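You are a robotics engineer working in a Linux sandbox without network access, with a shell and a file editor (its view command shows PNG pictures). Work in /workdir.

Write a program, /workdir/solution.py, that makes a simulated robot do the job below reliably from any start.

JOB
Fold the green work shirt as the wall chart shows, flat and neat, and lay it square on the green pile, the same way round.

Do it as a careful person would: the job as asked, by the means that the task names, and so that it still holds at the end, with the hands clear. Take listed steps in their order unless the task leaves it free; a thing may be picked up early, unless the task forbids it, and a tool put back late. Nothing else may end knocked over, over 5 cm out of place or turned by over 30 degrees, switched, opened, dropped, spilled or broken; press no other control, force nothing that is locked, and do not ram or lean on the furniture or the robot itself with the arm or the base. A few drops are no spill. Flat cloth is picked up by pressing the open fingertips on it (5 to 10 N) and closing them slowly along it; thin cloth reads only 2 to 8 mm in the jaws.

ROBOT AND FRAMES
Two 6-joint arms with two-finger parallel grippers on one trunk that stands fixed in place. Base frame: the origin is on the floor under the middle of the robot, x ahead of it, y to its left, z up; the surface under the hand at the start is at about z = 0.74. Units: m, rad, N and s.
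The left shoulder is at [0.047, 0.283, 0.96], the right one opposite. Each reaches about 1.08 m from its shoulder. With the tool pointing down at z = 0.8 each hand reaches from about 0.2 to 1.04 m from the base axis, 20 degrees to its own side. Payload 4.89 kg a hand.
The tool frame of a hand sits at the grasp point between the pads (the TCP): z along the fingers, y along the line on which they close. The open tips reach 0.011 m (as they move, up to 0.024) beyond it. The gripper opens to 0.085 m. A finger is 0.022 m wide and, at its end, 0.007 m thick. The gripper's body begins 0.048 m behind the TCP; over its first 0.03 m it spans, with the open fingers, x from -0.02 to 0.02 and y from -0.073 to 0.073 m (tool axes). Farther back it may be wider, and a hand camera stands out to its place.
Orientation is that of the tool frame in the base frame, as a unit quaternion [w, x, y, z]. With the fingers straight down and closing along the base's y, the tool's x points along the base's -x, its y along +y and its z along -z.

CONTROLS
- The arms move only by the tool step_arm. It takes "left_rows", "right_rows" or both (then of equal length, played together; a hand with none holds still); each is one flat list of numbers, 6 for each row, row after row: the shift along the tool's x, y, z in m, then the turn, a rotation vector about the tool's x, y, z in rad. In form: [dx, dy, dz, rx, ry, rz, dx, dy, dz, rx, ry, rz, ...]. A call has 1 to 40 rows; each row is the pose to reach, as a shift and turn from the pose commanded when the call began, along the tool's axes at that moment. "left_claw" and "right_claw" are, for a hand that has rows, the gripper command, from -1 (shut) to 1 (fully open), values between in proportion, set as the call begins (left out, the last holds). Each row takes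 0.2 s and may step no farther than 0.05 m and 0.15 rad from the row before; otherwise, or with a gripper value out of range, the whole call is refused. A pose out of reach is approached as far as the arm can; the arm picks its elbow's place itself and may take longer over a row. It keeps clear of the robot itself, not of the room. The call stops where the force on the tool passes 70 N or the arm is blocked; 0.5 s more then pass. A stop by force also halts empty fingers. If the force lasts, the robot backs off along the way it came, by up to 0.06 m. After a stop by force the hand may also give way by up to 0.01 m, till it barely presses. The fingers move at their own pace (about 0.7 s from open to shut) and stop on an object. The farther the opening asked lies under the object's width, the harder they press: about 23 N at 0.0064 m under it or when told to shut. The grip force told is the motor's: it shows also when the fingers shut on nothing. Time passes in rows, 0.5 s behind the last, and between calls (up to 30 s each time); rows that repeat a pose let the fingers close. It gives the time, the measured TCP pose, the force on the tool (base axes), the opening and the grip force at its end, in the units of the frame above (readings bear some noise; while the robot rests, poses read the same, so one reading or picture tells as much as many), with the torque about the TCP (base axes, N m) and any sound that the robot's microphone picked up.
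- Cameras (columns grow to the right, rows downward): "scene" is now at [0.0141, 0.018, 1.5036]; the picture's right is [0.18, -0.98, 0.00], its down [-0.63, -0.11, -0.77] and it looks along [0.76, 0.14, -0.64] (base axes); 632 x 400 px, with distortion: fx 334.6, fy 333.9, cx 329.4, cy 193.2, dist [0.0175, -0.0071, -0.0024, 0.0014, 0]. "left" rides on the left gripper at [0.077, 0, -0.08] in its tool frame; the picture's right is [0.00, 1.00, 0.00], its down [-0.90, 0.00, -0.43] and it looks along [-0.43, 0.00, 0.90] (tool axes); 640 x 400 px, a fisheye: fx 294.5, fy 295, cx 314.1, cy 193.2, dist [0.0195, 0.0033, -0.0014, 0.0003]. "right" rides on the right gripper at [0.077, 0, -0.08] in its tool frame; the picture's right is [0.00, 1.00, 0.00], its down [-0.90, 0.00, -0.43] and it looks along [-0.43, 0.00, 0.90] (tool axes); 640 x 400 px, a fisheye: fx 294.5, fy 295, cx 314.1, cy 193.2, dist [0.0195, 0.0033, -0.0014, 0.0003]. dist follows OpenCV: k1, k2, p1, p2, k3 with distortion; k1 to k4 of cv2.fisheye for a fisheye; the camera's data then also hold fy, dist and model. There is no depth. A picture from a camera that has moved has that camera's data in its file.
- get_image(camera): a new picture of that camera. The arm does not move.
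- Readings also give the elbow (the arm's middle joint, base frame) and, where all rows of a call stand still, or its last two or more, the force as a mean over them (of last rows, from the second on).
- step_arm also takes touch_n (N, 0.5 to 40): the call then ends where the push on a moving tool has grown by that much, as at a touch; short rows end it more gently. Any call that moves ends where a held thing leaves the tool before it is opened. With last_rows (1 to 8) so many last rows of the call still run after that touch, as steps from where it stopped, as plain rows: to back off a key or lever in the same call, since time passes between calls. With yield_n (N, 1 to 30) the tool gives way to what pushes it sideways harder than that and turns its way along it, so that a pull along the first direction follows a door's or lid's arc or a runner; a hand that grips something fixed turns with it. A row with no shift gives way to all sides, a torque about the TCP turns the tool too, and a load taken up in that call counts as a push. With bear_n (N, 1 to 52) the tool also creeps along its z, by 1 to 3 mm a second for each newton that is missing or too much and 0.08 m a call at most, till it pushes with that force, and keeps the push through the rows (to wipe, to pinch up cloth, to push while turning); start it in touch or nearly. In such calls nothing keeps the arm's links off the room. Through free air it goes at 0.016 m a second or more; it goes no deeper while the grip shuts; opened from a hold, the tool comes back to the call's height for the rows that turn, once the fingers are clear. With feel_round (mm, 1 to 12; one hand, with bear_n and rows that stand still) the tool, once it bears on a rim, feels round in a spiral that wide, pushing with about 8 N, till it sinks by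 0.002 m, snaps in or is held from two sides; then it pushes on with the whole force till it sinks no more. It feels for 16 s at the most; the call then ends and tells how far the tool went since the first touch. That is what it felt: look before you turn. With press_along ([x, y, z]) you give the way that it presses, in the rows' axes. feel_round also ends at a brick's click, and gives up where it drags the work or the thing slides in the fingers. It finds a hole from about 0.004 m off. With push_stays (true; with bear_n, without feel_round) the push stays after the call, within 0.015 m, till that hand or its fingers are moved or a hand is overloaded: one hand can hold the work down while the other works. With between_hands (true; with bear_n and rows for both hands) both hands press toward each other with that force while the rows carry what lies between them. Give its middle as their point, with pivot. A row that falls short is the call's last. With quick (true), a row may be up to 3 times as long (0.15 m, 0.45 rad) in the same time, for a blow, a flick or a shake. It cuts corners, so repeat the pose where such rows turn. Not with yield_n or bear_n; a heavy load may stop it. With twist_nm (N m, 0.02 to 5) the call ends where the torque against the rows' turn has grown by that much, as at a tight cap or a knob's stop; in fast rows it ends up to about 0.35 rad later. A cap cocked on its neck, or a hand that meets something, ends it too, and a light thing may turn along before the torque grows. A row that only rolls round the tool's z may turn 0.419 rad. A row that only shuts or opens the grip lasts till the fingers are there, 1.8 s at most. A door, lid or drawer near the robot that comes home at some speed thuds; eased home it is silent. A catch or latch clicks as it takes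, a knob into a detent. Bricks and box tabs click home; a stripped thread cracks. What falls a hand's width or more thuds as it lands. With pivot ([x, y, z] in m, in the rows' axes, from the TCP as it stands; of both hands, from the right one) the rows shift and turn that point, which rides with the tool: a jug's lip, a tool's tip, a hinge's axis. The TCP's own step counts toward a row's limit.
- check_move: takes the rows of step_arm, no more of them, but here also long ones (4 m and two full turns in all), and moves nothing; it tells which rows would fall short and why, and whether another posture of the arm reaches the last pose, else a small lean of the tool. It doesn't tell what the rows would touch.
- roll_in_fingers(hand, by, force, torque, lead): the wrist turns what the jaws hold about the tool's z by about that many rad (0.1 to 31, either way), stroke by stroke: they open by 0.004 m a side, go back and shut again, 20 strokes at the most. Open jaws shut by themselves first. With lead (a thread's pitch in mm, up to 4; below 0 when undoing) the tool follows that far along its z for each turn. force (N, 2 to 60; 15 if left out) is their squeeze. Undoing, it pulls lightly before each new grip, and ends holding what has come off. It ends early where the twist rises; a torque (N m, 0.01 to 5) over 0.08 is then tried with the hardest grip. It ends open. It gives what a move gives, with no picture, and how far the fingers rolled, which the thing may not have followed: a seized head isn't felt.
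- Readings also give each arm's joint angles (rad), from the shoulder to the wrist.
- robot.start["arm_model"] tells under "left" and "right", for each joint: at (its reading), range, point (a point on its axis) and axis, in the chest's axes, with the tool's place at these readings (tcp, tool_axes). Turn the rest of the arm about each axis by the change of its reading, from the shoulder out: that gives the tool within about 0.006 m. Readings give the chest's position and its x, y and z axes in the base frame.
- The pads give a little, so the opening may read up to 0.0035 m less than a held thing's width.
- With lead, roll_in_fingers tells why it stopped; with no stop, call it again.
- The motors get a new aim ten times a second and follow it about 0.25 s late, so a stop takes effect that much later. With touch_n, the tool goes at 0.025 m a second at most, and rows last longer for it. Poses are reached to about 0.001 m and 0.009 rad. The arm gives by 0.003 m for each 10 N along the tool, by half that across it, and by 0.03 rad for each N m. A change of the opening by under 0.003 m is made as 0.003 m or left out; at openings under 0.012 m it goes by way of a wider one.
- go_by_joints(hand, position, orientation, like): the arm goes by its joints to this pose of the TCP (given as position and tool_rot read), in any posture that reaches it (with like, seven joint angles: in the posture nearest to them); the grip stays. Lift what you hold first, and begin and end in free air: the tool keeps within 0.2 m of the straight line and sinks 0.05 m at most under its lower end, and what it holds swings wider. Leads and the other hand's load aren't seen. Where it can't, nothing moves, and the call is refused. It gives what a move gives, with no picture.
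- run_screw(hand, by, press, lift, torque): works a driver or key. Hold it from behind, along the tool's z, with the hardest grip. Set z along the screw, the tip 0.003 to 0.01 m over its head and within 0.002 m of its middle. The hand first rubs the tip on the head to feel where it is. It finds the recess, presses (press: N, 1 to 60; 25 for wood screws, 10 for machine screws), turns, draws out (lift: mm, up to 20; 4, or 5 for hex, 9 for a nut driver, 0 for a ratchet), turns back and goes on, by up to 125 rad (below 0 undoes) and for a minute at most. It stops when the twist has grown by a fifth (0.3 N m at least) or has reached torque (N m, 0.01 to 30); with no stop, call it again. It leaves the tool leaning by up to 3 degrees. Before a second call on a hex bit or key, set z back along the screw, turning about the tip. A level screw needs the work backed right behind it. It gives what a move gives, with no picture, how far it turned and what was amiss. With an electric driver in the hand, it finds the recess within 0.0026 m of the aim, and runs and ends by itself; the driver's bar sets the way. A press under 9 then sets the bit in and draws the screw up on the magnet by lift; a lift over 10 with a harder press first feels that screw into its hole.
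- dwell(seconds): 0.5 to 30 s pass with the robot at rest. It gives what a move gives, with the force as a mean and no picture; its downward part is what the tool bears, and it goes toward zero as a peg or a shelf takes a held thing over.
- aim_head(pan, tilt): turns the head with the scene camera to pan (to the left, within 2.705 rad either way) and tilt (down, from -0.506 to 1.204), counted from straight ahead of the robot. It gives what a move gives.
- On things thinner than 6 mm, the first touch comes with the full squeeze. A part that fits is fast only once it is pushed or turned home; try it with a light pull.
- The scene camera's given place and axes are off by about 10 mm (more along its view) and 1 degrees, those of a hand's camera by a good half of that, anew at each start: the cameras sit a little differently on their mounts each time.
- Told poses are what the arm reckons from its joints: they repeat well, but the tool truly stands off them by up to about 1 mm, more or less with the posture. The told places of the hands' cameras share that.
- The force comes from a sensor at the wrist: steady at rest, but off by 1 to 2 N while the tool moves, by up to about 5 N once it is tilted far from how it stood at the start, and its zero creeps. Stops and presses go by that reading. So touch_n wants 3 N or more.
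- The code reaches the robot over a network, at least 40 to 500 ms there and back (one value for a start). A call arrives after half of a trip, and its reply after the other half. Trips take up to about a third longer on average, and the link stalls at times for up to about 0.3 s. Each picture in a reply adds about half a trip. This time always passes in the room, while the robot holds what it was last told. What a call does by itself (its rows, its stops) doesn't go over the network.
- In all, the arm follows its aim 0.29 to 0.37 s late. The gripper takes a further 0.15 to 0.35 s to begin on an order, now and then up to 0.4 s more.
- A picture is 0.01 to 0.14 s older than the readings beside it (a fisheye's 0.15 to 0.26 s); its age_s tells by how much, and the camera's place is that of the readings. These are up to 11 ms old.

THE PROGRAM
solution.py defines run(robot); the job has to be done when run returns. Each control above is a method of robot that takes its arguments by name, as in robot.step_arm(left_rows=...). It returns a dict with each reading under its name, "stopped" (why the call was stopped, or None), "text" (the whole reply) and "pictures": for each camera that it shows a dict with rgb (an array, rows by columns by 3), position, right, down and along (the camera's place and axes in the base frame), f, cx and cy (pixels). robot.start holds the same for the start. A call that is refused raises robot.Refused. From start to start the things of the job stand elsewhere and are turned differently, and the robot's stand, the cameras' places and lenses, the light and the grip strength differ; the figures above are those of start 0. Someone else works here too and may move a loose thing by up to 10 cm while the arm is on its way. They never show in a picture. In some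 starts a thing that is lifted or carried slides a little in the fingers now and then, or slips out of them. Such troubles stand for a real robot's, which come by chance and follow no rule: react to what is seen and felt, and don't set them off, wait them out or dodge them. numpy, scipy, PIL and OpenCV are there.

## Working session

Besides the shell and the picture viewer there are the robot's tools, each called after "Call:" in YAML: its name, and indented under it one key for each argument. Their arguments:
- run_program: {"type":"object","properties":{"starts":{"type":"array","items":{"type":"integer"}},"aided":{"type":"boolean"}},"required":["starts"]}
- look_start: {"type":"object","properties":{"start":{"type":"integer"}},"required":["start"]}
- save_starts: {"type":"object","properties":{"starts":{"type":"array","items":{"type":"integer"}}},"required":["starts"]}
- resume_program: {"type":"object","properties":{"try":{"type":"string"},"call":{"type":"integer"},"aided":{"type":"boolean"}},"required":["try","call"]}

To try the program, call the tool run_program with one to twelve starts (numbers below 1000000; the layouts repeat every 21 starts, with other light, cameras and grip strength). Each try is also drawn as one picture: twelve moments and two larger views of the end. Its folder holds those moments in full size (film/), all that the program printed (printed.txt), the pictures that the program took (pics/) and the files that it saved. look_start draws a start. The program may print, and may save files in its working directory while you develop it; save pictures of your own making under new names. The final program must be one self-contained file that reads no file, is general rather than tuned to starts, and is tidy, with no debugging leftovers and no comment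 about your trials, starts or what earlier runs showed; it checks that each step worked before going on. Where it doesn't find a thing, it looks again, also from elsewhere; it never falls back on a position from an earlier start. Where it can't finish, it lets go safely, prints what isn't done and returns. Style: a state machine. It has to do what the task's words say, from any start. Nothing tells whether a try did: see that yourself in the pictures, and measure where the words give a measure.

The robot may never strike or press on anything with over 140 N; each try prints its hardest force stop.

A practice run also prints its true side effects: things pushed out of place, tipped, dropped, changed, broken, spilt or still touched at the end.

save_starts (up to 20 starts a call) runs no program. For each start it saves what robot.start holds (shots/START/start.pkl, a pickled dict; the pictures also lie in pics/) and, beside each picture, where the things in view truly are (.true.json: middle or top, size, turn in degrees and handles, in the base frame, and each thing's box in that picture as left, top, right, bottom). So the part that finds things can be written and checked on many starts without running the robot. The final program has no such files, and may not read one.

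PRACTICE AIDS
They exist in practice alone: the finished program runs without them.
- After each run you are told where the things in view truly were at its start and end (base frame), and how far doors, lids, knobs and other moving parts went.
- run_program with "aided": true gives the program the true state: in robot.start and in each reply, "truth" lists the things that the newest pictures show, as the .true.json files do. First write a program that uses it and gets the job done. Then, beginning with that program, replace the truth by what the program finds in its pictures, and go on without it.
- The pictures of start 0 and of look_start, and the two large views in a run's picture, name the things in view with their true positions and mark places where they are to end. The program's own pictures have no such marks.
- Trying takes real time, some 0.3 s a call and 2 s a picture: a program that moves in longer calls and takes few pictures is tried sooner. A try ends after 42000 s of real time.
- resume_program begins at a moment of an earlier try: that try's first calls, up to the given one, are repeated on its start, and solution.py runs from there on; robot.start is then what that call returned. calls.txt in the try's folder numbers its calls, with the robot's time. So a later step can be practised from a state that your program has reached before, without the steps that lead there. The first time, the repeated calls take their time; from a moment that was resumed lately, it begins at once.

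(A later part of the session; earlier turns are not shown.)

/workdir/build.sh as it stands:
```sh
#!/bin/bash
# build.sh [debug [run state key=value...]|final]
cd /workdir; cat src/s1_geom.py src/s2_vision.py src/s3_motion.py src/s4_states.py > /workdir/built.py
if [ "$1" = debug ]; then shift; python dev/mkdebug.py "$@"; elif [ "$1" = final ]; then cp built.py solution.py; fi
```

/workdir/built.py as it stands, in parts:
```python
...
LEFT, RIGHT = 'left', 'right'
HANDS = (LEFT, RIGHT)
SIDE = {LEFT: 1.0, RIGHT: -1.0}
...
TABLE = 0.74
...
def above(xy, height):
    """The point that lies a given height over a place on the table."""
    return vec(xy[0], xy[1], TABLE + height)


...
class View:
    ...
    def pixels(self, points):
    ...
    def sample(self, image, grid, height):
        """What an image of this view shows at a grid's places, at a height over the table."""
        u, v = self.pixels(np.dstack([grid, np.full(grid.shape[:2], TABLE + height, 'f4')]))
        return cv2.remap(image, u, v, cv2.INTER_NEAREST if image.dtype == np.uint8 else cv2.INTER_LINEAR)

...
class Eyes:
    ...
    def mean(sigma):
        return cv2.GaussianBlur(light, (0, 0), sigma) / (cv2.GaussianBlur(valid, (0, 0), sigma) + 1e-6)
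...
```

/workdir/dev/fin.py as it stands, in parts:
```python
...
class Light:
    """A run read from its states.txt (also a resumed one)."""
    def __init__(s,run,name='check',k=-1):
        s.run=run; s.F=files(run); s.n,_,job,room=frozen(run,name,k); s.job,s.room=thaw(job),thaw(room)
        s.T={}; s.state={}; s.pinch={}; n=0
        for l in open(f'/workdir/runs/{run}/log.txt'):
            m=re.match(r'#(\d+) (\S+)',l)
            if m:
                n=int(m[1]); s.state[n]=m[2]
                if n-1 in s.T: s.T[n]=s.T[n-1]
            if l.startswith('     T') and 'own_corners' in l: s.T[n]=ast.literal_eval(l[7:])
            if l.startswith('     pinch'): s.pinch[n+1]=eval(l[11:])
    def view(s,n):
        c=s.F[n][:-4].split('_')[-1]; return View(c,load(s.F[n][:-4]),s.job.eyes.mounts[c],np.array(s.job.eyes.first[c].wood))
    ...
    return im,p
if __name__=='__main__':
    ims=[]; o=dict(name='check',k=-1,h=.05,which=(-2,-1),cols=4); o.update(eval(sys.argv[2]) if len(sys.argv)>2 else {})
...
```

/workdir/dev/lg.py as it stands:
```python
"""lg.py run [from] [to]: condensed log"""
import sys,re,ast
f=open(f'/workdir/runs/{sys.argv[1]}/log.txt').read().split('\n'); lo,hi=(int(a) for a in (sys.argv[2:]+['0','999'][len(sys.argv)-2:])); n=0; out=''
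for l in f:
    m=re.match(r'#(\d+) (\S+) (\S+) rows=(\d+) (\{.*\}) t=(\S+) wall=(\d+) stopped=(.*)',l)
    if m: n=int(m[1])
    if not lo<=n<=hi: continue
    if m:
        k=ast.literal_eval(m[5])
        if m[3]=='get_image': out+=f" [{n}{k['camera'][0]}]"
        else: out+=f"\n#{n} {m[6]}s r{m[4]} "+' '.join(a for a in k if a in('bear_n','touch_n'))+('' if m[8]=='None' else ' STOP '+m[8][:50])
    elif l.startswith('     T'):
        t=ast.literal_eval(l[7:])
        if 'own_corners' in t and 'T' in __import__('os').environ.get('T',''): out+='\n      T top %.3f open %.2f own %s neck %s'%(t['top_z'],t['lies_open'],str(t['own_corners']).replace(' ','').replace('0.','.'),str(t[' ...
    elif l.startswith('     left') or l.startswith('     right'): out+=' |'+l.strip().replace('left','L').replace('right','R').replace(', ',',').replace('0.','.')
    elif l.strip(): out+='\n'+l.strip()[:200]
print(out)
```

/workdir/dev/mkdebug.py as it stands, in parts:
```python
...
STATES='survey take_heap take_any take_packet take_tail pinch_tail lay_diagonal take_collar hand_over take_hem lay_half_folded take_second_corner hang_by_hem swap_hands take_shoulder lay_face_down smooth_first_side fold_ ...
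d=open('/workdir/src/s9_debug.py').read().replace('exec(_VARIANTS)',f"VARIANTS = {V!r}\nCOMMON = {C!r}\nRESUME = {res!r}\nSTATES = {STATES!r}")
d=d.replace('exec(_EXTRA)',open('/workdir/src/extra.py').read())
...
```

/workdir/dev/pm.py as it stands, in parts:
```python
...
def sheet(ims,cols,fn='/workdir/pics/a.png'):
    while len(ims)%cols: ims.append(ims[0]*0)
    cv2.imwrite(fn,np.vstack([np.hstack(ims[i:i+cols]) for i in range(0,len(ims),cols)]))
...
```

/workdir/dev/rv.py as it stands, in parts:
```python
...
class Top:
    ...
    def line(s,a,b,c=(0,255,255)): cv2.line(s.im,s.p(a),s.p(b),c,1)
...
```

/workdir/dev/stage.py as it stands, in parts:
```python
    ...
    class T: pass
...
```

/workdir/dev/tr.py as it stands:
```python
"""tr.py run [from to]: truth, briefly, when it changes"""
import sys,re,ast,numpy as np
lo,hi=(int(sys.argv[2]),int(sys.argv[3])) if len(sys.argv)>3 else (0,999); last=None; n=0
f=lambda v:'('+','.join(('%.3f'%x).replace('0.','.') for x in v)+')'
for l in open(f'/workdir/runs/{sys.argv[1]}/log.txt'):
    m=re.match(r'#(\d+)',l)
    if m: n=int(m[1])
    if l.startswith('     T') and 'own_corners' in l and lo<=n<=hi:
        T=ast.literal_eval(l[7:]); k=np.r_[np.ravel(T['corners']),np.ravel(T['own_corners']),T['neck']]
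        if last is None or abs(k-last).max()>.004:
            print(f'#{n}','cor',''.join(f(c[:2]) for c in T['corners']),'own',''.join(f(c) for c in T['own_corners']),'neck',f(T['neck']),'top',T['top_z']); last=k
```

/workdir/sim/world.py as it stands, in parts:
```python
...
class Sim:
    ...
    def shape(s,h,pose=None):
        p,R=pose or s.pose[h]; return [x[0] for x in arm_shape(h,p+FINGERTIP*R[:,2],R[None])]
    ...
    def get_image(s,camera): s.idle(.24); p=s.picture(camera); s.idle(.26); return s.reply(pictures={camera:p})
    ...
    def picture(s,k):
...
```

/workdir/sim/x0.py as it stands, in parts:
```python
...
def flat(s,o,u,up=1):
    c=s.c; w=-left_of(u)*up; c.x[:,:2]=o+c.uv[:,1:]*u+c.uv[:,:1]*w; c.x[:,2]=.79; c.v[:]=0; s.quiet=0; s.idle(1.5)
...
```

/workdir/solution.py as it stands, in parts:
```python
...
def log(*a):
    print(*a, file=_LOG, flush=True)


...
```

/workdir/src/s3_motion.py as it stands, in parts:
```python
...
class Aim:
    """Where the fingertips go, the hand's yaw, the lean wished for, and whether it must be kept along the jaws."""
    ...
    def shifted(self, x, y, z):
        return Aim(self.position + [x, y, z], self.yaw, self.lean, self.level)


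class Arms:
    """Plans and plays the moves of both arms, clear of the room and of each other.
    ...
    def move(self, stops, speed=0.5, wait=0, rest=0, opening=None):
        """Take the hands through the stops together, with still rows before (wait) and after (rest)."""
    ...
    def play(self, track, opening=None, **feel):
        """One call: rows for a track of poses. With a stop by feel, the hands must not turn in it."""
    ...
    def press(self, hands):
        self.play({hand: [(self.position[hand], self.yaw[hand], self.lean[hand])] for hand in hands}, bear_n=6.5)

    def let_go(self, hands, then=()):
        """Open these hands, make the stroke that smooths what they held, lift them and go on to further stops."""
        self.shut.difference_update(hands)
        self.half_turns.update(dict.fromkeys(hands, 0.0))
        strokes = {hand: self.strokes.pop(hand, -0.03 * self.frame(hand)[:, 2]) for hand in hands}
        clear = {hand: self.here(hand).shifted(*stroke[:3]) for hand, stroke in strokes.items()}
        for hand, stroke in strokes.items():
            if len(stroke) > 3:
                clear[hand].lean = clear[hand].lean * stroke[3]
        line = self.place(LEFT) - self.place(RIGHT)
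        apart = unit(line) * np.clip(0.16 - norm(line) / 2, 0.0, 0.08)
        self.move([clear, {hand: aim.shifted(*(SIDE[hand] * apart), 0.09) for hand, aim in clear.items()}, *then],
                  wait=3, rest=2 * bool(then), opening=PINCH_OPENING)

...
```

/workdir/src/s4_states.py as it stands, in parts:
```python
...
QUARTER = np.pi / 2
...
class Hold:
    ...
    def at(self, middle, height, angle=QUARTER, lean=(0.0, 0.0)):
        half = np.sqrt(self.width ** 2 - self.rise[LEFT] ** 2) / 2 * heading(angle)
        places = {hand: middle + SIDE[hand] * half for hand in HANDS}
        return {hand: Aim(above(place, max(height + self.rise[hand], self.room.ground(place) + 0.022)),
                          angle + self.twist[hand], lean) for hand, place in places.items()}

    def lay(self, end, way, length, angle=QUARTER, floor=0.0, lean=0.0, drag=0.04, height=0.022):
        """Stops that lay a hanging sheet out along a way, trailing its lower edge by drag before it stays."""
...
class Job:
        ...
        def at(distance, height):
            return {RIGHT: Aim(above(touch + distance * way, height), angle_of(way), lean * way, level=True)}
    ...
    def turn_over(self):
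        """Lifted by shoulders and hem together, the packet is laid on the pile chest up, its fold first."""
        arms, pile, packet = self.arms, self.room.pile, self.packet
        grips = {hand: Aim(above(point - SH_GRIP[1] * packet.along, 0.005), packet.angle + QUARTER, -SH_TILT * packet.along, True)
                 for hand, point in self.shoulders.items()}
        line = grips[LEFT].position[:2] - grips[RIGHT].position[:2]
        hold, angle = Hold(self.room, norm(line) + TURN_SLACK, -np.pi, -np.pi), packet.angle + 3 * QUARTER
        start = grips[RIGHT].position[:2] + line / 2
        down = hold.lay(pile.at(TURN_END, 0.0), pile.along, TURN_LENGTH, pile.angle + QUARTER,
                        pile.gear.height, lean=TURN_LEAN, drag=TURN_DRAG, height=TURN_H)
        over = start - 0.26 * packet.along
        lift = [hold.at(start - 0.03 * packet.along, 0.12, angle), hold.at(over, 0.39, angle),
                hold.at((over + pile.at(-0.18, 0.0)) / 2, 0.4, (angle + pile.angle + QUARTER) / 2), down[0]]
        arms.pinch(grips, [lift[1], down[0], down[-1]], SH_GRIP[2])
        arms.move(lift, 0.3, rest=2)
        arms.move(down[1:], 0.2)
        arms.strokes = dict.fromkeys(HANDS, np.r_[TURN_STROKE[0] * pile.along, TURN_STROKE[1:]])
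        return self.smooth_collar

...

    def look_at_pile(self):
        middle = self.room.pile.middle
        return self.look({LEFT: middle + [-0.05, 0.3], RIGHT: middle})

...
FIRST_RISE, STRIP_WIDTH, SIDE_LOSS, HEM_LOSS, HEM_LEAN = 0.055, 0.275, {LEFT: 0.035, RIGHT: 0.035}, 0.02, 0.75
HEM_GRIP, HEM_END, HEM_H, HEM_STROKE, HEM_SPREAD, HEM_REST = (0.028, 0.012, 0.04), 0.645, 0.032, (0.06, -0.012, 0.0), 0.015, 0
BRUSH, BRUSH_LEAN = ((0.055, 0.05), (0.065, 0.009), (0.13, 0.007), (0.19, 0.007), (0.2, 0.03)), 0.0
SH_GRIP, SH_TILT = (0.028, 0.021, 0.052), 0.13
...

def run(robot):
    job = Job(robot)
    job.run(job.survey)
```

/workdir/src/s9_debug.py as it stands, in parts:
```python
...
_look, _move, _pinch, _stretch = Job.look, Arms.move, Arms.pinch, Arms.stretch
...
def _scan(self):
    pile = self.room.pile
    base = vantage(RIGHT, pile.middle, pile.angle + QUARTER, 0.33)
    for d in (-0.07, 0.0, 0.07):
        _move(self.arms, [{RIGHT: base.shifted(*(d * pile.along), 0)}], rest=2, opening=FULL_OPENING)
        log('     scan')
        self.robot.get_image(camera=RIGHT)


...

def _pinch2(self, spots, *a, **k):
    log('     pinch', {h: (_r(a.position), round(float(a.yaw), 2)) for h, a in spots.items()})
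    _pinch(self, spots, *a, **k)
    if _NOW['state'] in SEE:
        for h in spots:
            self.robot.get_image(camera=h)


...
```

```bash
cd /workdir/dev; python lg.py 013_start17; python tr.py 013_start17 66 200; cat ../runs/013_start17/printed.txt
```

```text
#59 106.5s r0 
===== fold_hem_up 106.4
#60 110.4s r11  |L [.4917,.1522,1.1798] F [.1,-.1,.0] w .0456 |R [.4926,-.1846,1.1799] F [-.5,-.3,-.8] w .0448 [61l] [62r] [63s]
pinch {'left': ([0.385, 0.318, 0.745], -0.01), 'right': ([0.615, 0.311, 0.745], -0.01)}
#64 113.8s r9  |L [.3841,.3188,.7672] F [-.2,.2,4.7] w .0408 |R [.6116,.3118,.7675] F [-.6,.6,5.0] w .04
#65 115.5s r1 bear_n |L [.3843,.3182,.7688] F [-.1,-1.9,7.6] w .004 |R [.6129,.3115,.7692] F [.2,-1.0,7.5] w .0032
#66 120.5s r21  |L [.3768,-.2193,.7886] F [-.3,-.7,1.0] w .0036 |R [.6216,-.2302,.7855] F [.3,-1.3,.6] w .0028 [67s]
===== measure_packet 120.5
#68 124.8s r14  |L [.4943,.038,1.1805] F [-.6,-.4,-.2] w .0456 |R [.487,-.4053,1.1789] F [-.1,.0,-.4] w .0448 [69l] [70r] [71s]
===== turn_over 124.8
pinch {'left': ([0.369, -0.233, 0.745], 0.0), 'right': ([0.607, -0.238, 0.745], 0.0)}
#72 128.0s r9  |L [.376,-.2357,.7667] F [-.4,.1,4.2] w .0528 |R [.6159,-.2405,.7667] F [-2.3,-1.0,4.9] w .0524
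#73 130.2s r1 bear_n |L [.3774,-.2362,.77] F [.8,.1,7.8] w .0052 |R [.6175,-.2406,.7717] F [-2.6,.9,9.0] w .0076
#74 135.8s r24  |L [.2965,-.371,1.102] F [1.8,-1.8,-.5] w .0044 |R [.3318,-.6276,1.1062] F [-.8,1.7,-.6] w .0056 [75s]
#76 138.9s r11  |L [.5753,-.3365,.8314] F [.0,-2.0,-.4] w .0044 |R [.6156,-.5838,.8294] F [-2.4,.9,-1.6] w .0056 [77s]
===== smooth_collar 138.9
#78 143.2s r14  |L [.4341,-.1821,1.184] F [.7,-.3,-.7] w .0444 |R [.5269,-.4764,.8851] F [.1,-.8,.3] w .0448
#79 146.0s r10  |R [.68,-.4545,.8255] F [-.9,-1.0,.0] w .0848
===== check 146.0
#80 149.6s r11  |L [.4331,-.1838,1.1828] F [-.4,-.4,-.5] w .0444 |R [.4835,-.4827,1.1834] F [.0,-.8,-.2] w .0448 [81l] [82r] [83s]
#84 152.4s r8  |R [.4127,-.4926,1.0926] F [-.3,-.2,.4] w .0848
scan [85r]
#86 153.9s r3  |R [.4821,-.4811,1.0929] F [-1.2,-1.0,.5] w .0848
scan [87r]
#88 155.3s r3  |R [.5515,-.473,1.0935] F [-1.1,-.6,-.6] w .0848
scan [89r]
UNLIKE the shirt does not lie square on the pile
===== return_pile 155.3
#66 cor (.363,.066)(.350,-.238)(.626,-.251)(.629,.066) own (.405,-.205,.785)(.590,-.234,.759)(.465,-.132,.764)(.540,-.115,.745) neck (.481,-.257,.742) top 0.789
#68 cor (.357,.060)(.349,-.238)(.626,-.251)(.629,.066) own (.410,-.237,.756)(.586,-.232,.750)(.464,-.131,.764)(.540,-.115,.745) neck (.481,-.257,.742) top 0.785
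#72 cor (.357,.060)(.347,-.238)(.626,-.250)(.629,.066) own (.407,-.236,.758)(.585,-.231,.749)(.464,-.131,.764)(.540,-.115,.745) neck (.481,-.257,.742) top 0.785
#73 cor (.344,-.248)(.638,-.238)(.634,.051)(.367,.059) own (.408,-.242,.755)(.585,-.240,.756)(.463,-.143,.763)(.541,-.127,.745) neck (.481,-.260,.747) top 0.786
#74 cor (.263,-.389)(.342,-.659)(.419,-.609)(.312,-.355) own (.300,-.407,1.112)(.324,-.605,1.080)(.358,-.529,.916)(.322,-.530,.872) neck (.304,-.500,1.097) top 1.113
#75 cor (.262,-.389)(.341,-.659)(.414,-.611)(.320,-.360) own (.300,-.407,1.112)(.324,-.605,1.080)(.356,-.530,.915)(.318,-.530,.872) neck (.304,-.500,1.097) top 1.113
#76 cor (.293,-.389)(.362,-.650)(.617,-.615)(.561,-.316) own (.578,-.372,.836)(.597,-.565,.807)(.426,-.514,.784)(.382,-.506,.794) neck (.583,-.461,.826) top 0.843
#78 cor (.291,-.388)(.361,-.650)(.631,-.613)(.594,-.318) own (.604,-.383,.793)(.606,-.560,.793)(.426,-.514,.784)(.381,-.507,.793) neck (.601,-.461,.786) top 0.837
The shirt lies folded on the pile.
```

```bash
cd /workdir/dev; python tv.py 013_start17:70,81,82,85,87,89 "dict(cols=3,k=1150)" && echo ok
```

```text
ok
```

View /workdir/pics/a.png

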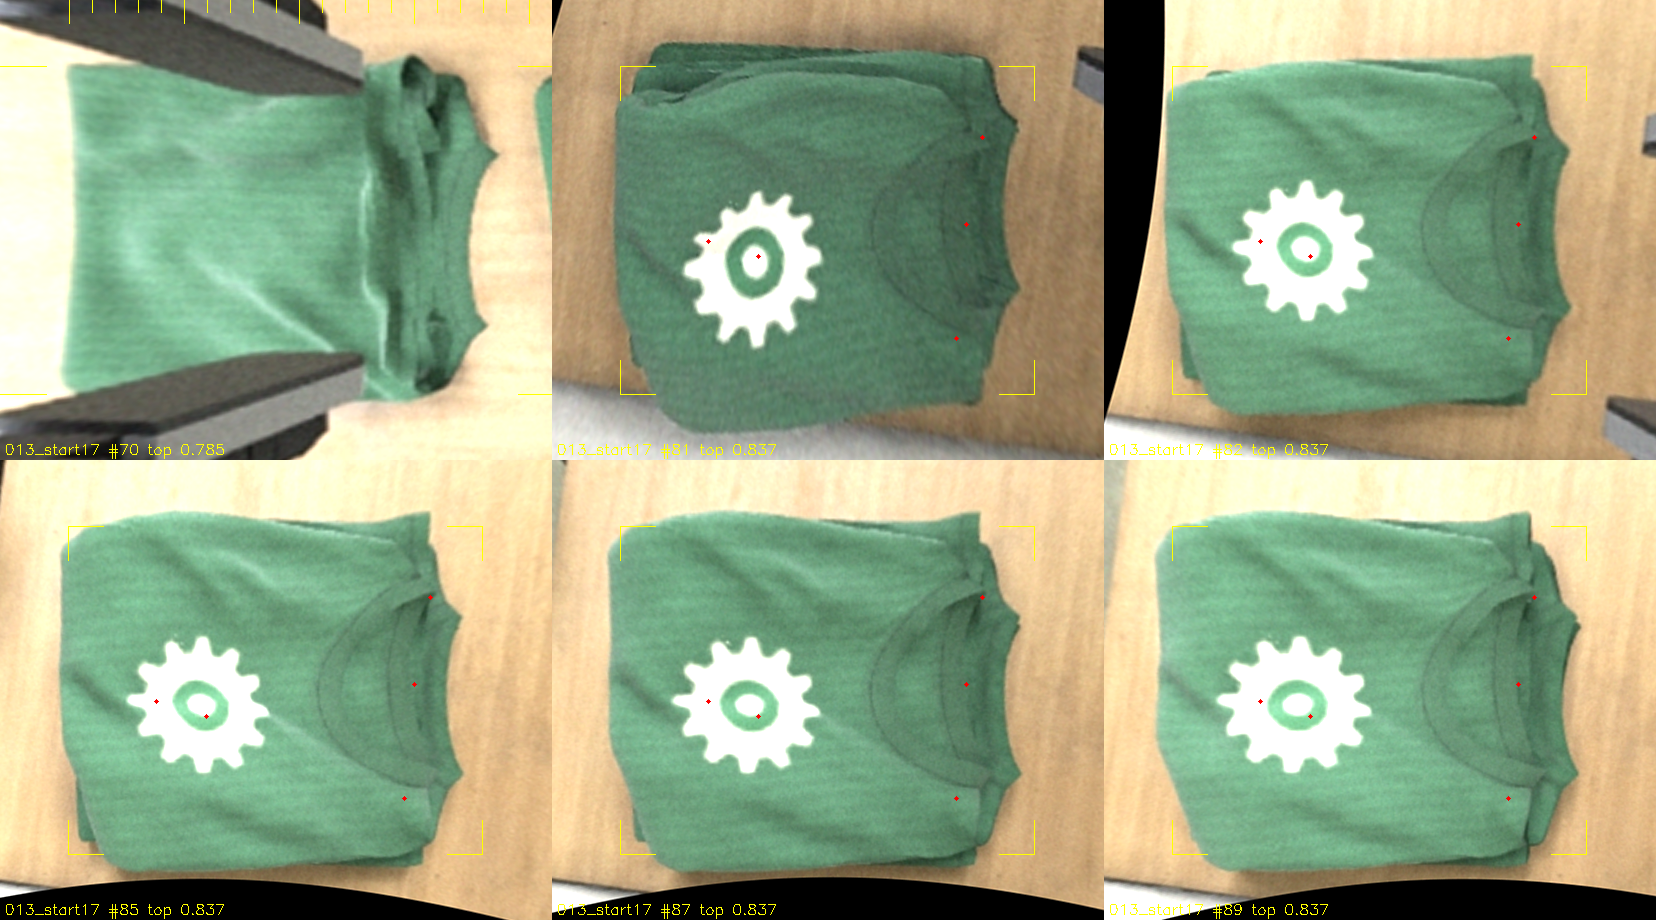

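```bash
cd /workdir/dev; cat > hm.py <<'E'
"""hm.py run,run : height map over the pile's top (true z .779) from the scan views."""
from fin import *
from scipy.ndimage import median_filter
def scans(run):
    L=open(f'/workdir/runs/{run}/log.txt').read().split('\n')
    ns=[int(L[i+1].split()[0][1:]) for i,l in enumerate(L[:-1]) if l.strip()=='scan' and L[i+1].startswith('#')]
    return [ns[i:i+3] for i in range(0,len(ns)-2,3)]
def heights(R,ns,k=600,hx=.23,hy=.19):
    box=R.room.pile; px,py=int(2*hy*k),int(2*hx*k); b,a=np.meshgrid((px/2-np.arange(px))/k,(np.arange(py)-py/2)/k,indexing='ij')
    g=(box.middle+a[...,None]*box.along+b[...,None]*box.across).astype('f4'); V=[R.view(n) for n in ns]
    G=[np.log(v.picture['rgb'].astype('f4').mean(2)+5) for v in V]; hs=np.arange(-.004,.125,.0015); S=[]
    B=lambda x,s:cv2.GaussianBlur(x,(0,0),s)
    for h in hs:
        I=[v.sample(q,g,h) for v,q in zip(V,G)]; I=[B(i,.7)-B(i,3) for i in I]; I=[i/np.sqrt(B(i*i,2.5)+2e-5) for i in I]
        S.append(B(I[0]*I[1]+I[1]*I[2]+I[0]*I[2],4.5)/3)
    S=np.array(S); best=S.argmax(0); H=median_filter(hs[best],7); conf=S.max(0)
    col=np.zeros((px,py,3),'u1'); v=V[1]; u,w=v.pixels(np.dstack([g,(TABLE+H).astype('f4')]))
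    col=np.clip(cv2.remap(v.picture['rgb'],u,w,cv2.INTER_CUBIC)*(185/np.exp(v.wood[2])),0,255).astype('u1')[...,::-1]
    return a,b,H-.039,conf,np.ascontiguousarray(col)
if __name__=='__main__':
    o=dict(cols=4,z=1.6); o.update(eval(sys.argv[2]) if len(sys.argv)>2 else {}); ims=[]
    for run in sys.argv[1].split(','):
        if not scans(run): continue
        R=Light(run)
        for ns in scans(run):
            a,b,H,conf,col=heights(R,ns); m=(abs(a+.01)<.14)&(abs(b)<.12)&(conf>.25)
            print(run,ns,'top',round(R.T[ns[0]]['top_z']-.779,3),'mean z',round(R.T[ns[0]]['centre'][2]-.779,3),'pct 5/50/95/99',np.percentile(H[m],[5,50,95,99]).round(3),'conf',round(float(np.median(conf)),2))
            c=cv2.applyColorMap(np.clip(H/.06*255,0,255).astype('u1'),cv2.COLORMAP_JET); c[conf<.2]=128; c[H<-.02]=0
            for im in(col,c):
                im=cv2.resize(im,None,fx=o['z'],fy=o['z'],interpolation=cv2.INTER_CUBIC); k=600*o['z']; p=lambda x,y:(int(im.shape[1]/2+x*k),int(im.shape[0]/2-y*k))
                for x in(-1,1):
                    for y in(-1,1): cv2.line(im,p(x*.18,y*.143),p(x*.15,y*.143),(255,255,255),1); cv2.line(im,p(x*.18,y*.143),p(x*.18,y*.113),(255,255,255),1)
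                cv2.putText(im,run,(4,14),0,.5,(0,255,255),1); ims.append(im)
    sheet(ims,o['cols'])
E
python hm.py 013_start17 "dict(cols=2,z=2)" && echo ok
```

```text
013_start17 [85, 87, 89] top 0.058 mean z 0.018 pct 5/50/95/99 [0.006 0.026 0.058 0.08 ] conf 0.56
ok
```

View /workdir/pics/a.png

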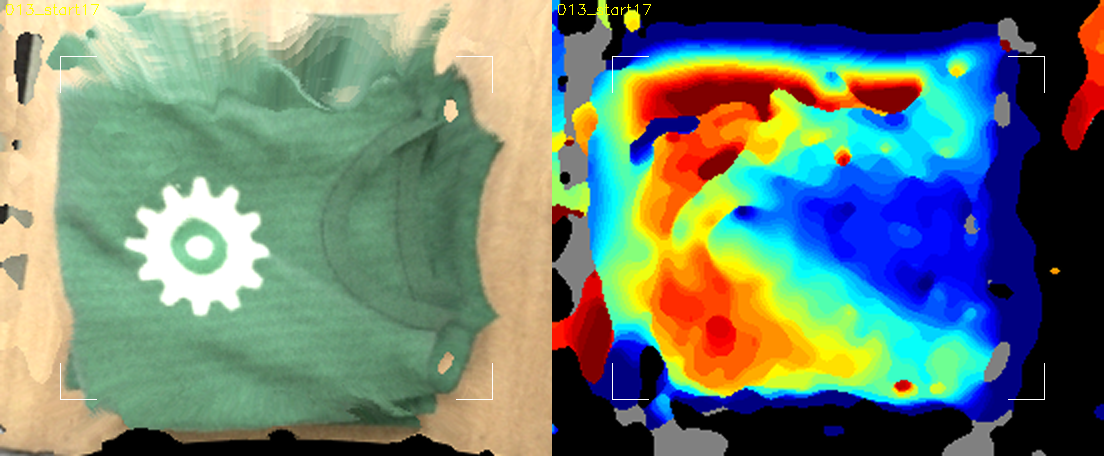

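```bash
cd /workdir; python - <<'E'
p='src/s4_states.py'; s=open(p).read()
a=s.index("        down = hold.lay(pile.at(TURN_END"); b=s.index("        over = start - 0.26")
s=s[:a]+"""        down = [hold.at(pile.at(TURN_END - back, 0.0), pile.gear.height + height, pile.angle + QUARTER, -lean * pile.along)
                for back, height, lean in TURN_PATH]
"""+s[b:]
a=s.index("        return self.smooth_collar"); b=s.index("    def look_at_pile")
s=s[:a]+'''        return self.smooth_chest

    def smooth_chest(self):
        """The open fingers wipe the shoulders toward the pile's collar end, which draws the chest flat."""
        arms, pile = self.arms, self.room.pile
        stops = [{hand: Aim(above(pile.at(WIPE[0], WIPE[1] * SIDE[hand]), pile.gear.height + height), arms.yaw[hand], level=True)
                  for hand in HANDS} for height in (0.06, 0.016)]
        arms.let_go(HANDS, stops)
        arms.wipe(np.r_[WIPE[2] * pile.along, 0.0])
        return self.check

'''+s[b:]
a=s.index("BRUSH, BRUSH_LEAN"); b=s.index("\n\n\ndef run(robot)")
s=s[:a]+"""SH_GRIP, SH_TILT, WIPE = (0.028, 0.025, 0.06), 0.13, (0.085, 0.11, 0.03)
TURN_PATH = ((0.385, 0.345, 0.0), (0.275, 0.28, 0.0), (0.183, 0.22, 0.1), (0.097, 0.15, 0.3), (0.035, 0.08, 0.55), (0.0, 0.036, 0.7))
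TURN_SLACK, TURN_END, TURN_STROKE = 0.01, 0.11, (0.06, -0.012, 0.0)"""+s[b:]
s=s.replace("0.645, 0.032, (0.06, -0.012, 0.0), 0.015, 0","0.648, 0.032, (0.06, -0.012, 0.0), 0.023, 0")
open(p,'w').write(s)
p='src/s3_motion.py'; s=open(p).read()
s=s.replace('''    def let_go(self''','''    def wipe(self, shift):
        """Both hands press lightly and move on by a shift."""
        self.play({hand: [(self.position[hand] + share * shift, self.yaw[hand], self.lean[hand])
                          for share in (0, 0, 0, 0.25, 0.5, 0.75, 1, 1)] for hand in HANDS}, bear_n=4.0)

    def let_go(self''')
open(p,'w').write(s)
p='dev/mkdebug.py'; s=open(p).read()
s=s.replace("smooth_collar","smooth_chest"); open(p,'w').write(s)
p='src/s9_debug.py'; s=open(p).read()
s=s.replace("""    for d in (-0.07, 0.0, 0.07):
        _move(self.arms, [{RIGHT: base.shifted(*(d * pile.along), 0)}]""","""    for d, e in ((-0.06, 0.02), (0.0, -0.04), (0.06, 0.02)):
        _move(self.arms, [{RIGHT: base.shifted(*(d * pile.along + e * pile.across), 0)}]""")
s=s.replace("def _pinch2(","""_wipe = Arms.wipe


def _wipe2(self, shift):
    self.robot.get_image(camera='scene')
    _wipe(self, shift)


Arms.wipe = _wipe2


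def _pinch2(""")
open(p,'w').write(s)
E
./build.sh debug 008_start17 fold_hem_up "SEE=()"
```

```text
resume 008_start17 call 59
starts [18, 5, 17, 19, 0, 9]
```

Call:
resume_program:
  try: "008_start17"
  call: 59
  aided: true

```text
start 17: the program ran to its end; ended at 158 s after 32 calls; force stops 0; side effects: none; picture: runs/014_start17/film.png
truly, at the start (base frame, m): green work shirt middle [0.573, 0.043, 0.781], its own corners (two of the hem, then the upper outer ends) [[0.431, 0.058, 0.742], [0.57, 0.061, 0.741], [0.505, -0.05, 0.743], [0.489, 0.106, 0.741]], the middle of its top edge [0.712, 0.063, 0.749], 13% lying open; red clamp middle [0.45, 0.405, 0.749], turned -90.0 degrees; nylon wheel middle [0.51, 0.475, 0.75], turned -90.0 degrees; brass bushing middle [0.33, 0.405, 0.75], turned -90.0 degrees; black pulley middle [0.385, 0.475, 0.749], turned -90.0 degrees; folded green shirt middle [0.484, -0.481, 0.769], turned -82.0 degrees
truly, at the end (base frame, m): green work shirt middle [0.464, -0.48, 0.793], its own corners (two of the hem, then the upper outer ends) [[0.624, -0.369, 0.786], [0.627, -0.542, 0.796], [0.457, -0.454, 0.784], [0.46, -0.521, 0.789]], the middle of its top edge [0.629, -0.453, 0.787], 27% lying open; folded green shirt middle [0.485, -0.481, 0.769], turned -82.0 degrees; folded green shirt middle [0.499, -0.467, 0.749], turned -85.0 degrees
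truly, parts that move: blue box inner wall turns from 90 (shut) to 0 (open) degrees: -0 at the start, -0 to -0 on the way, -0 at the end; blue box wall top turns from 90 (shut) to 0 (open) degrees: -0 at the start, -0 to -0 on the way, -0 at the end; blue box front wall turns from 90 (shut) to 0 (open) degrees: -0 at the start, -0 to -0 on the way, -0 at the end; blue box left front ear turns from 90 (shut) to 0 (open) degrees: -0 at the start, -0 to -0 on the way, -0 at the end; blue box right front ear turns from 90 (shut) to 0 (open) degrees: -0 at the start, -0 to -0 on the way, -0 at the end; blue box left side turns from 90 (shut) to 0 (open) degrees: 0 at the start, 0 to 0 on the way, 0 at the end; blue box right side turns from 90 (shut) to 0 (open) degrees: 0 at the start, 0 to 0 on the way, 0 at the end
The shirt lies folded on the pile.
```

```bash
cd /workdir/dev; python lg.py 014_start17 66 200; python tr.py 014_start17 66 200; python hm.py 014_start17 "dict(cols=2,z=2)" && cp ../pics/a.png ../pics/b.png && python tv.py 014_start17:70,83,84 "dict(cols=3,k=1150)"
```

```text
#66 120.7s r21  |L [.3709,-.2221,.7887] F [.3,-.6,.9] w .0036 |R [.6216,-.2334,.7868] F [-.1,-1.3,.8] w .0028 [67s]
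===== measure_packet 120.7
#68 125.2s r15  |L [.4934,.0373,1.1801] F [-.3,-.6,-.4] w .0456 |R [.4878,-.4056,1.1797] F [.4,.1,-.4] w .0448 [69l] [70r] [71s]
===== turn_over 125.2
pinch {'left': ([0.371, -0.224, 0.745], 0.0), 'right': ([0.613, -0.229, 0.745], 0.0)}
#72 128.4s r9  |L [.3771,-.2265,.7659] F [-.6,-.2,1.4] w .0608 |R [.6203,-.2315,.7658] F [.0,-.9,1.3] w .06
#73 129.4s r1 bear_n |L [.3771,-.2264,.7653] F [-.8,.1,4.4] w .0608 |R [.6204,-.2314,.7657] F [-.9,-.5,4.7] w .0604
#74 132.3s r1 bear_n |L [.3785,-.2281,.7717] F [.3,-1.0,8.5] w .01 |R [.6215,-.2319,.7698] F [.1,-1.2,6.8] w .0076
#75 138.6s r27  |L [.1918,-.3837,1.1335] F [1.5,-1.6,-1.4] w .0068 |R [.2376,-.6319,1.1293] F [-2.0,2.7,-1.2] w .0068 [76s]
#77 142.5s r15  |L [.5803,-.3333,.8291] F [-.1,-.7,.1] w .0068 |R [.6201,-.5868,.8268] F [-2.5,.6,-.4] w .0068 [78s]
===== smooth_chest 142.5
#79 146.2s r11  |L [.5517,-.3572,.812] F [1.1,.0,2.3] w .0448 |R [.5816,-.5768,.8118] F [.3,-.5,3.1] w .0448 [80s]
#81 148.7s r8 bear_n |L [.5796,-.3534,.8103] F [-2.4,-1.1,3.4] w .0452 |R [.6099,-.5727,.8103] F [-3.3,.1,2.9] w .0452
===== check 148.7
#82 152.1s r13  |L [.435,-.1826,1.1817] F [.4,-.3,-1.0] w .0448 |R [.4852,-.4825,1.1824] F [-.6,-.9,-.4] w .0448 [83l] [84r] [85s]
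#86 154.9s r8  |R [.4201,-.4701,1.0928] F [-.5,-.4,.6] w .0848
scan [87r]
#88 156.3s r3  |R [.488,-.5215,1.0925] F [-.8,.0,.3] w .0848
scan [89r]
#90 157.8s r3  |R [.5387,-.4536,1.0928] F [-.7,-.8,-.1] w .0848
scan [91r]
===== return_pile 157.8
#66 cor (.356,.065)(.351,-.235)(.626,-.249)(.632,.069) own (.405,-.210,.783)(.583,-.239,.771)(.467,-.130,.764)(.541,-.113,.745) neck (.482,-.256,.742) top 0.791
#68 cor (.344,-.242)(.627,-.249)(.632,.069)(.356,.065) own (.400,-.249,.754)(.579,-.238,.746)(.466,-.129,.765)(.541,-.113,.745) neck (.482,-.256,.742) top 0.783
#72 cor (.350,-.242)(.625,-.249)(.632,.069)(.356,.065) own (.399,-.249,.754)(.578,-.239,.745)(.466,-.130,.765)(.541,-.113,.745) neck (.482,-.256,.742) top 0.783
#74 cor (.347,-.237)(.634,-.232)(.639,.051)(.369,.061) own (.401,-.236,.760)(.579,-.245,.756)(.464,-.145,.763)(.542,-.127,.745) neck (.480,-.254,.752) top 0.784
#75 cor (.177,-.361)(.218,-.656)(.297,-.625)(.268,-.391) own (.186,-.410,1.134)(.215,-.603,1.114)(.227,-.482,.980)(.218,-.558,.965) neck (.195,-.506,1.131) top 1.145
#77 cor (.317,-.359)(.339,-.626)(.620,-.603)(.575,-.303) own (.574,-.360,.829)(.602,-.550,.811)(.455,-.454,.784)(.455,-.521,.789) neck (.585,-.454,.828) top 0.846
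#79 cor (.317,-.359)(.339,-.626)(.650,-.594)(.609,-.302) own (.618,-.367,.792)(.621,-.543,.794)(.455,-.454,.784)(.454,-.521,.789) neck (.618,-.453,.786) top 0.826
#81 cor (.329,-.357)(.349,-.624)(.652,-.594)(.611,-.300) own (.625,-.369,.786)(.627,-.543,.794)(.457,-.454,.784)(.461,-.521,.789) neck (.630,-.453,.787) top 0.825
014_start17 [87, 89, 91] top 0.046 mean z 0.014 pct 5/50/95/99 [0.008 0.022 0.04  0.042] conf 0.5
```

View /workdir/pics/b.png

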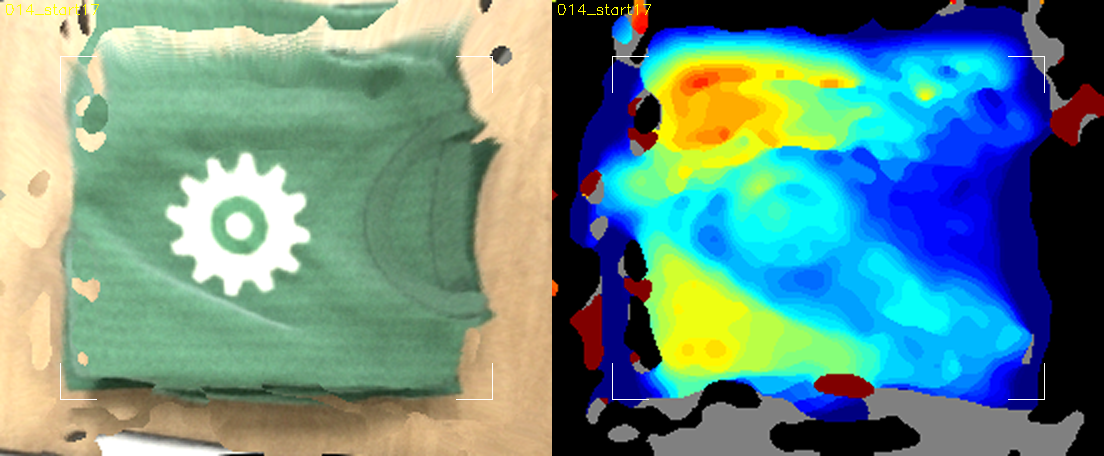

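View /workdir/pics/a.png

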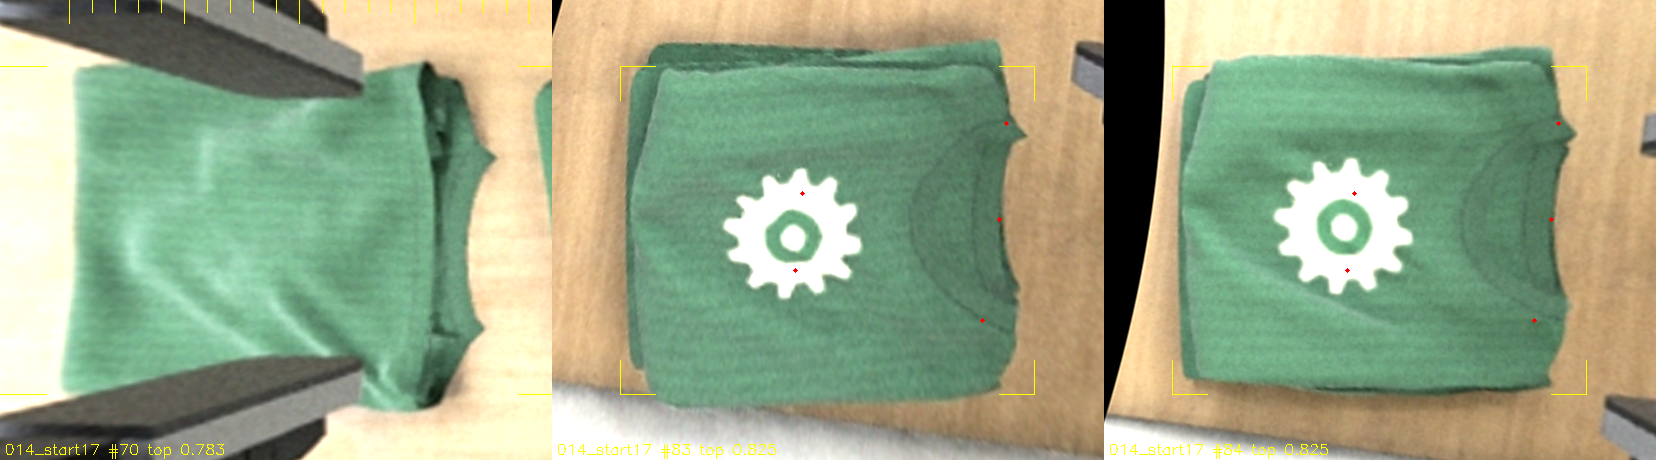

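```bash
cd /workdir; python - <<'E'
p='src/s4_states.py'; s=open(p).read()
a=s.index("    def smooth_chest"); b=s.index("    def look_at_pile")
s=s[:a]+'''    def smooth_chest(self):
        """The open fingers press the corners of the fold flat and wipe them outward."""
        arms, pile = self.arms, self.room.pile
        stops = [{hand: Aim(above(pile.at(WIPE[0], WIPE[1] * SIDE[hand]), pile.gear.height + height), pile.angle, level=True)
                  for hand in HANDS} for height in (0.1, 0.05, 0.016)]
        arms.let_go(HANDS, stops[:1])
        arms.move(stops[1:], 0.2, opening=WIPE[3])
        arms.wipe(np.r_[WIPE[2] * pile.along, 0.0])
        return self.check

'''+s[b:]
s=s.replace("(0.028, 0.025, 0.06), 0.13, (0.085, 0.11, 0.03)","(0.028, 0.033, 0.075), 0.1, (-0.1, 0.1, -0.05, 0.055)")
s=s.replace("0.648, 0.032, (0.06","0.62, 0.032, (0.06").replace("0.01, 0.11, (0.06, -0.012, 0.0)","0.01, 0.113, (0.07, -0.012, 0.0)")
open(p,'w').write(s)
p='src/s3_motion.py'; s=open(p).read()
s=s.replace("bear_n=4.0","bear_n=6.5")
s=s.replace("for share in (0, 0, 0, 0.25, 0.5, 0.75, 1, 1)]","for share in (0, 0, 0, 0.2, 0.4, 0.6, 0.8, 1, 1)]")
open(p,'w').write(s)
E
grep -n "FINGERTIP" src/*.py | head; ./build.sh debug 008_start17 fold_hem_up "SEE=()"
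```

```text
src/s1_geom.py:91:FINGERTIP = 0.023
src/s1_geom.py:116:    position = tip - FINGERTIP * z
src/s3_motion.py:42:        return self.state[hand + '_position'] + FINGERTIP * frame[:, 2], frame
src/s3_motion.py:155:            origin = self.position[hand] - FINGERTIP * start[:, 2]
src/s3_motion.py:157:            rows = np.array([np.r_[start.T @ (pose[0] - FINGERTIP * frame[:, 2] - origin), turn_between(start, frame)]
resume 008_start17 call 59
starts [18, 5, 17, 19, 0, 9]
```

Call:
resume_program:
  try: "008_start17"
  call: 59
  aided: true

```text
start 17: the program ran to its end; ended at 163 s after 34 calls; force stops 0; side effects: none; picture: runs/015_start17/film.png
truly, at the start (base frame, m): green work shirt middle [0.573, 0.043, 0.781], its own corners (two of the hem, then the upper outer ends) [[0.431, 0.058, 0.742], [0.57, 0.061, 0.741], [0.505, -0.05, 0.743], [0.489, 0.106, 0.741]], the middle of its top edge [0.712, 0.063, 0.749], 13% lying open; red clamp middle [0.45, 0.405, 0.749], turned -90.0 degrees; nylon wheel middle [0.51, 0.475, 0.75], turned -90.0 degrees; brass bushing middle [0.33, 0.405, 0.75], turned -90.0 degrees; black pulley middle [0.385, 0.475, 0.749], turned -90.0 degrees; folded green shirt middle [0.484, -0.481, 0.769], turned -82.0 degrees
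truly, at the end (base frame, m): green work shirt middle [0.436, -0.486, 0.793], its own corners (two of the hem, then the upper outer ends) [[0.591, -0.368, 0.794], [0.586, -0.586, 0.793], [0.439, -0.506, 0.784], [0.448, -0.501, 0.801]], the middle of its top edge [0.605, -0.455, 0.783], 27% lying open; folded green shirt middle [0.484, -0.481, 0.769], turned -82.0 degrees; folded green shirt middle [0.499, -0.467, 0.749], turned -85.0 degrees
truly, parts that move: blue box inner wall turns from 90 (shut) to 0 (open) degrees: -0 at the start, -0 to -0 on the way, -0 at the end; blue box wall top turns from 90 (shut) to 0 (open) degrees: -0 at the start, -0 to -0 on the way, -0 at the end; blue box front wall turns from 90 (shut) to 0 (open) degrees: -0 at the start, -0 to -0 on the way, -0 at the end; blue box left front ear turns from 90 (shut) to 0 (open) degrees: -0 at the start, -0 to -0 on the way, -0 at the end; blue box right front ear turns from 90 (shut) to 0 (open) degrees: -0 at the start, -0 to -0 on the way, -0 at the end; blue box left side turns from 90 (shut) to 0 (open) degrees: 0 at the start, 0 to 0 on the way, 0 at the end; blue box right side turns from 90 (shut) to 0 (open) degrees: 0 at the start, 0 to 0 on the way, 0 at the end
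The shirt lies folded on the pile.
```

```bash
cd /workdir/dev; python lg.py 015_start17 66 200; python tr.py 015_start17 66 200; python hm.py 015_start17 "dict(cols=2,z=2)" && cp ../pics/a.png ../pics/b.png && python tv.py 015_start17:70,85,86 "dict(cols=3,k=1150)"; python - <<'E'
import cv2,numpy as np
a=cv2.imread('../pics/a.png'); b=cv2.imread('../pics/b.png'); b=np.pad(b,((0,0),(0,a.shape[1]-b.shape[1]),(0,0))); cv2.imwrite('../pics/a.png',np.vstack([a,b]))
E
```

```text
#66 119.9s r18  |L [.3709,-.1943,.7889] F [.0,-.5,.4] w .0032 |R [.622,-.2085,.7851] F [-.3,-1.6,1.7] w .0028 [67s]
===== measure_packet 119.9
#68 124.2s r14  |L [.4932,.0378,1.1804] F [.0,-.2,-.5] w .0452 |R [.4885,-.4058,1.1799] F [-.1,-.5,-.3] w .0448 [69l] [70r] [71s]
===== turn_over 124.2
pinch {'left': ([0.367, -0.218, 0.745], -0.03), 'right': ([0.601, -0.228, 0.745], -0.03)}
#72 127.3s r9  |L [.3739,-.2208,.7655] F [-.4,-.1,.2] w .0752 |R [.6075,-.2312,.7652] F [-.9,-1.0,1.0] w .076
#73 128.3s r1 bear_n |L [.3732,-.2206,.7629] F [.1,-.1,.9] w .0752 |R [.6075,-.231,.7635] F [-.5,-.9,2.0] w .076
#74 132.8s r1 bear_n |L [.3752,-.2214,.7736] F [-1.0,.9,8.2] w .0104 |R [.6093,-.2314,.7722] F [-1.9,-1.1,8.0] w .0076
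#75 139.0s r27  |L [.1954,-.391,1.1326] F [1.6,-2.7,-1.2] w .008 |R [.2421,-.6286,1.1305] F [-2.3,3.2,-1.9] w .006 [76s]
#77 143.1s r15  |L [.5844,-.3379,.8296] F [-.2,-2.2,.4] w .0084 |R [.6233,-.5815,.8271] F [-2.9,.7,-.8] w .006 [78s]
===== smooth_chest 143.1
#79 147.6s r14  |L [.3771,-.3967,.8952] F [.3,.2,.1] w .0452 |R [.397,-.5971,.8948] F [.2,-.7,.1] w .0452
#80 149.0s r3  |L [.3776,-.3972,.8109] F [-.7,-.2,4.8] w .0556 |R [.3966,-.5963,.812] F [.0,-1.1,2.6] w .0552 [81s]
#82 151.7s r9 bear_n |L [.3295,-.4037,.8131] F [1.2,-.3,.6] w .0556 |R [.3484,-.6035,.8071] F [3.7,.1,5.6] w .0556
===== check 151.7
#83 154.5s r12  STOP stopped in row 7 (right hand): the held thing left |L [.3408,-.3337,.9405] F [-.5,-.4,.6] w .046 |R [.3619,-.6418,.9335] F [-1.7,1.2,-.2] w .044
#84 156.7s r6  |L [.4353,-.1827,1.1828] F [-.4,-.6,-.3] w .046 |R [.484,-.4825,1.183] F [-.5,-.7,-.8] w .044 [85l] [86r] [87s]
#88 159.5s r8  |R [.4214,-.4712,1.0925] F [-.5,-.1,.5] w .0852
scan [89r]
#90 161.0s r3  |R [.4883,-.5223,1.0931] F [.0,-.4,-.4] w .0852
scan [91r]
#92 162.6s r3  |R [.5401,-.4532,1.0933] F [-.7,-.9,-.3] w .0852
scan [93r]
UNLIKE the shirt does not lie square on the pile
===== return_pile 162.6
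#66 cor (.353,-.237)(.625,-.251)(.630,.084)(.358,.085) own (.401,-.193,.788)(.598,-.206,.752)(.465,-.132,.764)(.540,-.115,.745) neck (.481,-.257,.742) top 0.789
#68 cor (.350,-.238)(.625,-.251)(.630,.084)(.358,.085) own (.398,-.219,.755)(.596,-.203,.750)(.464,-.131,.765)(.540,-.115,.745) neck (.481,-.257,.742) top 0.784
#72 cor (.349,-.237)(.625,-.251)(.630,.084)(.358,.085) own (.397,-.218,.757)(.596,-.204,.746)(.465,-.131,.765)(.540,-.115,.745) neck (.481,-.257,.742) top 0.78
#74 cor (.338,-.225)(.636,-.225)(.633,.058)(.359,.063) own (.396,-.222,.771)(.594,-.223,.746)(.462,-.156,.762)(.539,-.138,.745) neck (.481,-.245,.762) top 0.779
#75 cor (.186,-.370)(.228,-.664)(.300,-.630)(.249,-.396) own (.201,-.416,1.142)(.224,-.638,1.095)(.253,-.533,.964)(.208,-.544,.988) neck (.202,-.513,1.132) top 1.142
#77 cor (.312,-.367)(.330,-.624)(.623,-.601)(.582,-.309) own (.592,-.363,.834)(.600,-.581,.791)(.451,-.503,.784)(.467,-.500,.800) neck (.590,-.458,.828) top 0.837
#79 cor (.312,-.367)(.329,-.624)(.629,-.611)(.593,-.310) own (.614,-.374,.795)(.602,-.581,.792)(.451,-.503,.784)(.466,-.500,.800) neck (.634,-.459,.781) top 0.826
#80 cor (.318,-.362)(.330,-.623)(.628,-.611)(.591,-.311) own (.612,-.374,.796)(.602,-.581,.792)(.451,-.503,.784)(.465,-.500,.800) neck (.633,-.458,.781) top 0.821
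#82 cor (.289,-.360)(.307,-.627)(.613,-.610)(.570,-.304) own (.590,-.367,.793)(.586,-.586,.793)(.439,-.506,.784)(.448,-.501,.802) neck (.605,-.455,.783) top 0.832
#83 cor (.290,-.360)(.306,-.628)(.613,-.612)(.570,-.304) own (.591,-.368,.794)(.586,-.586,.793)(.439,-.506,.784)(.448,-.501,.801) neck (.605,-.455,.783) top 0.827
015_start17 [89, 91, 93] top 0.048 mean z 0.014 pct 5/50/95/99 [0.008 0.024 0.036 0.041] conf 0.53
```

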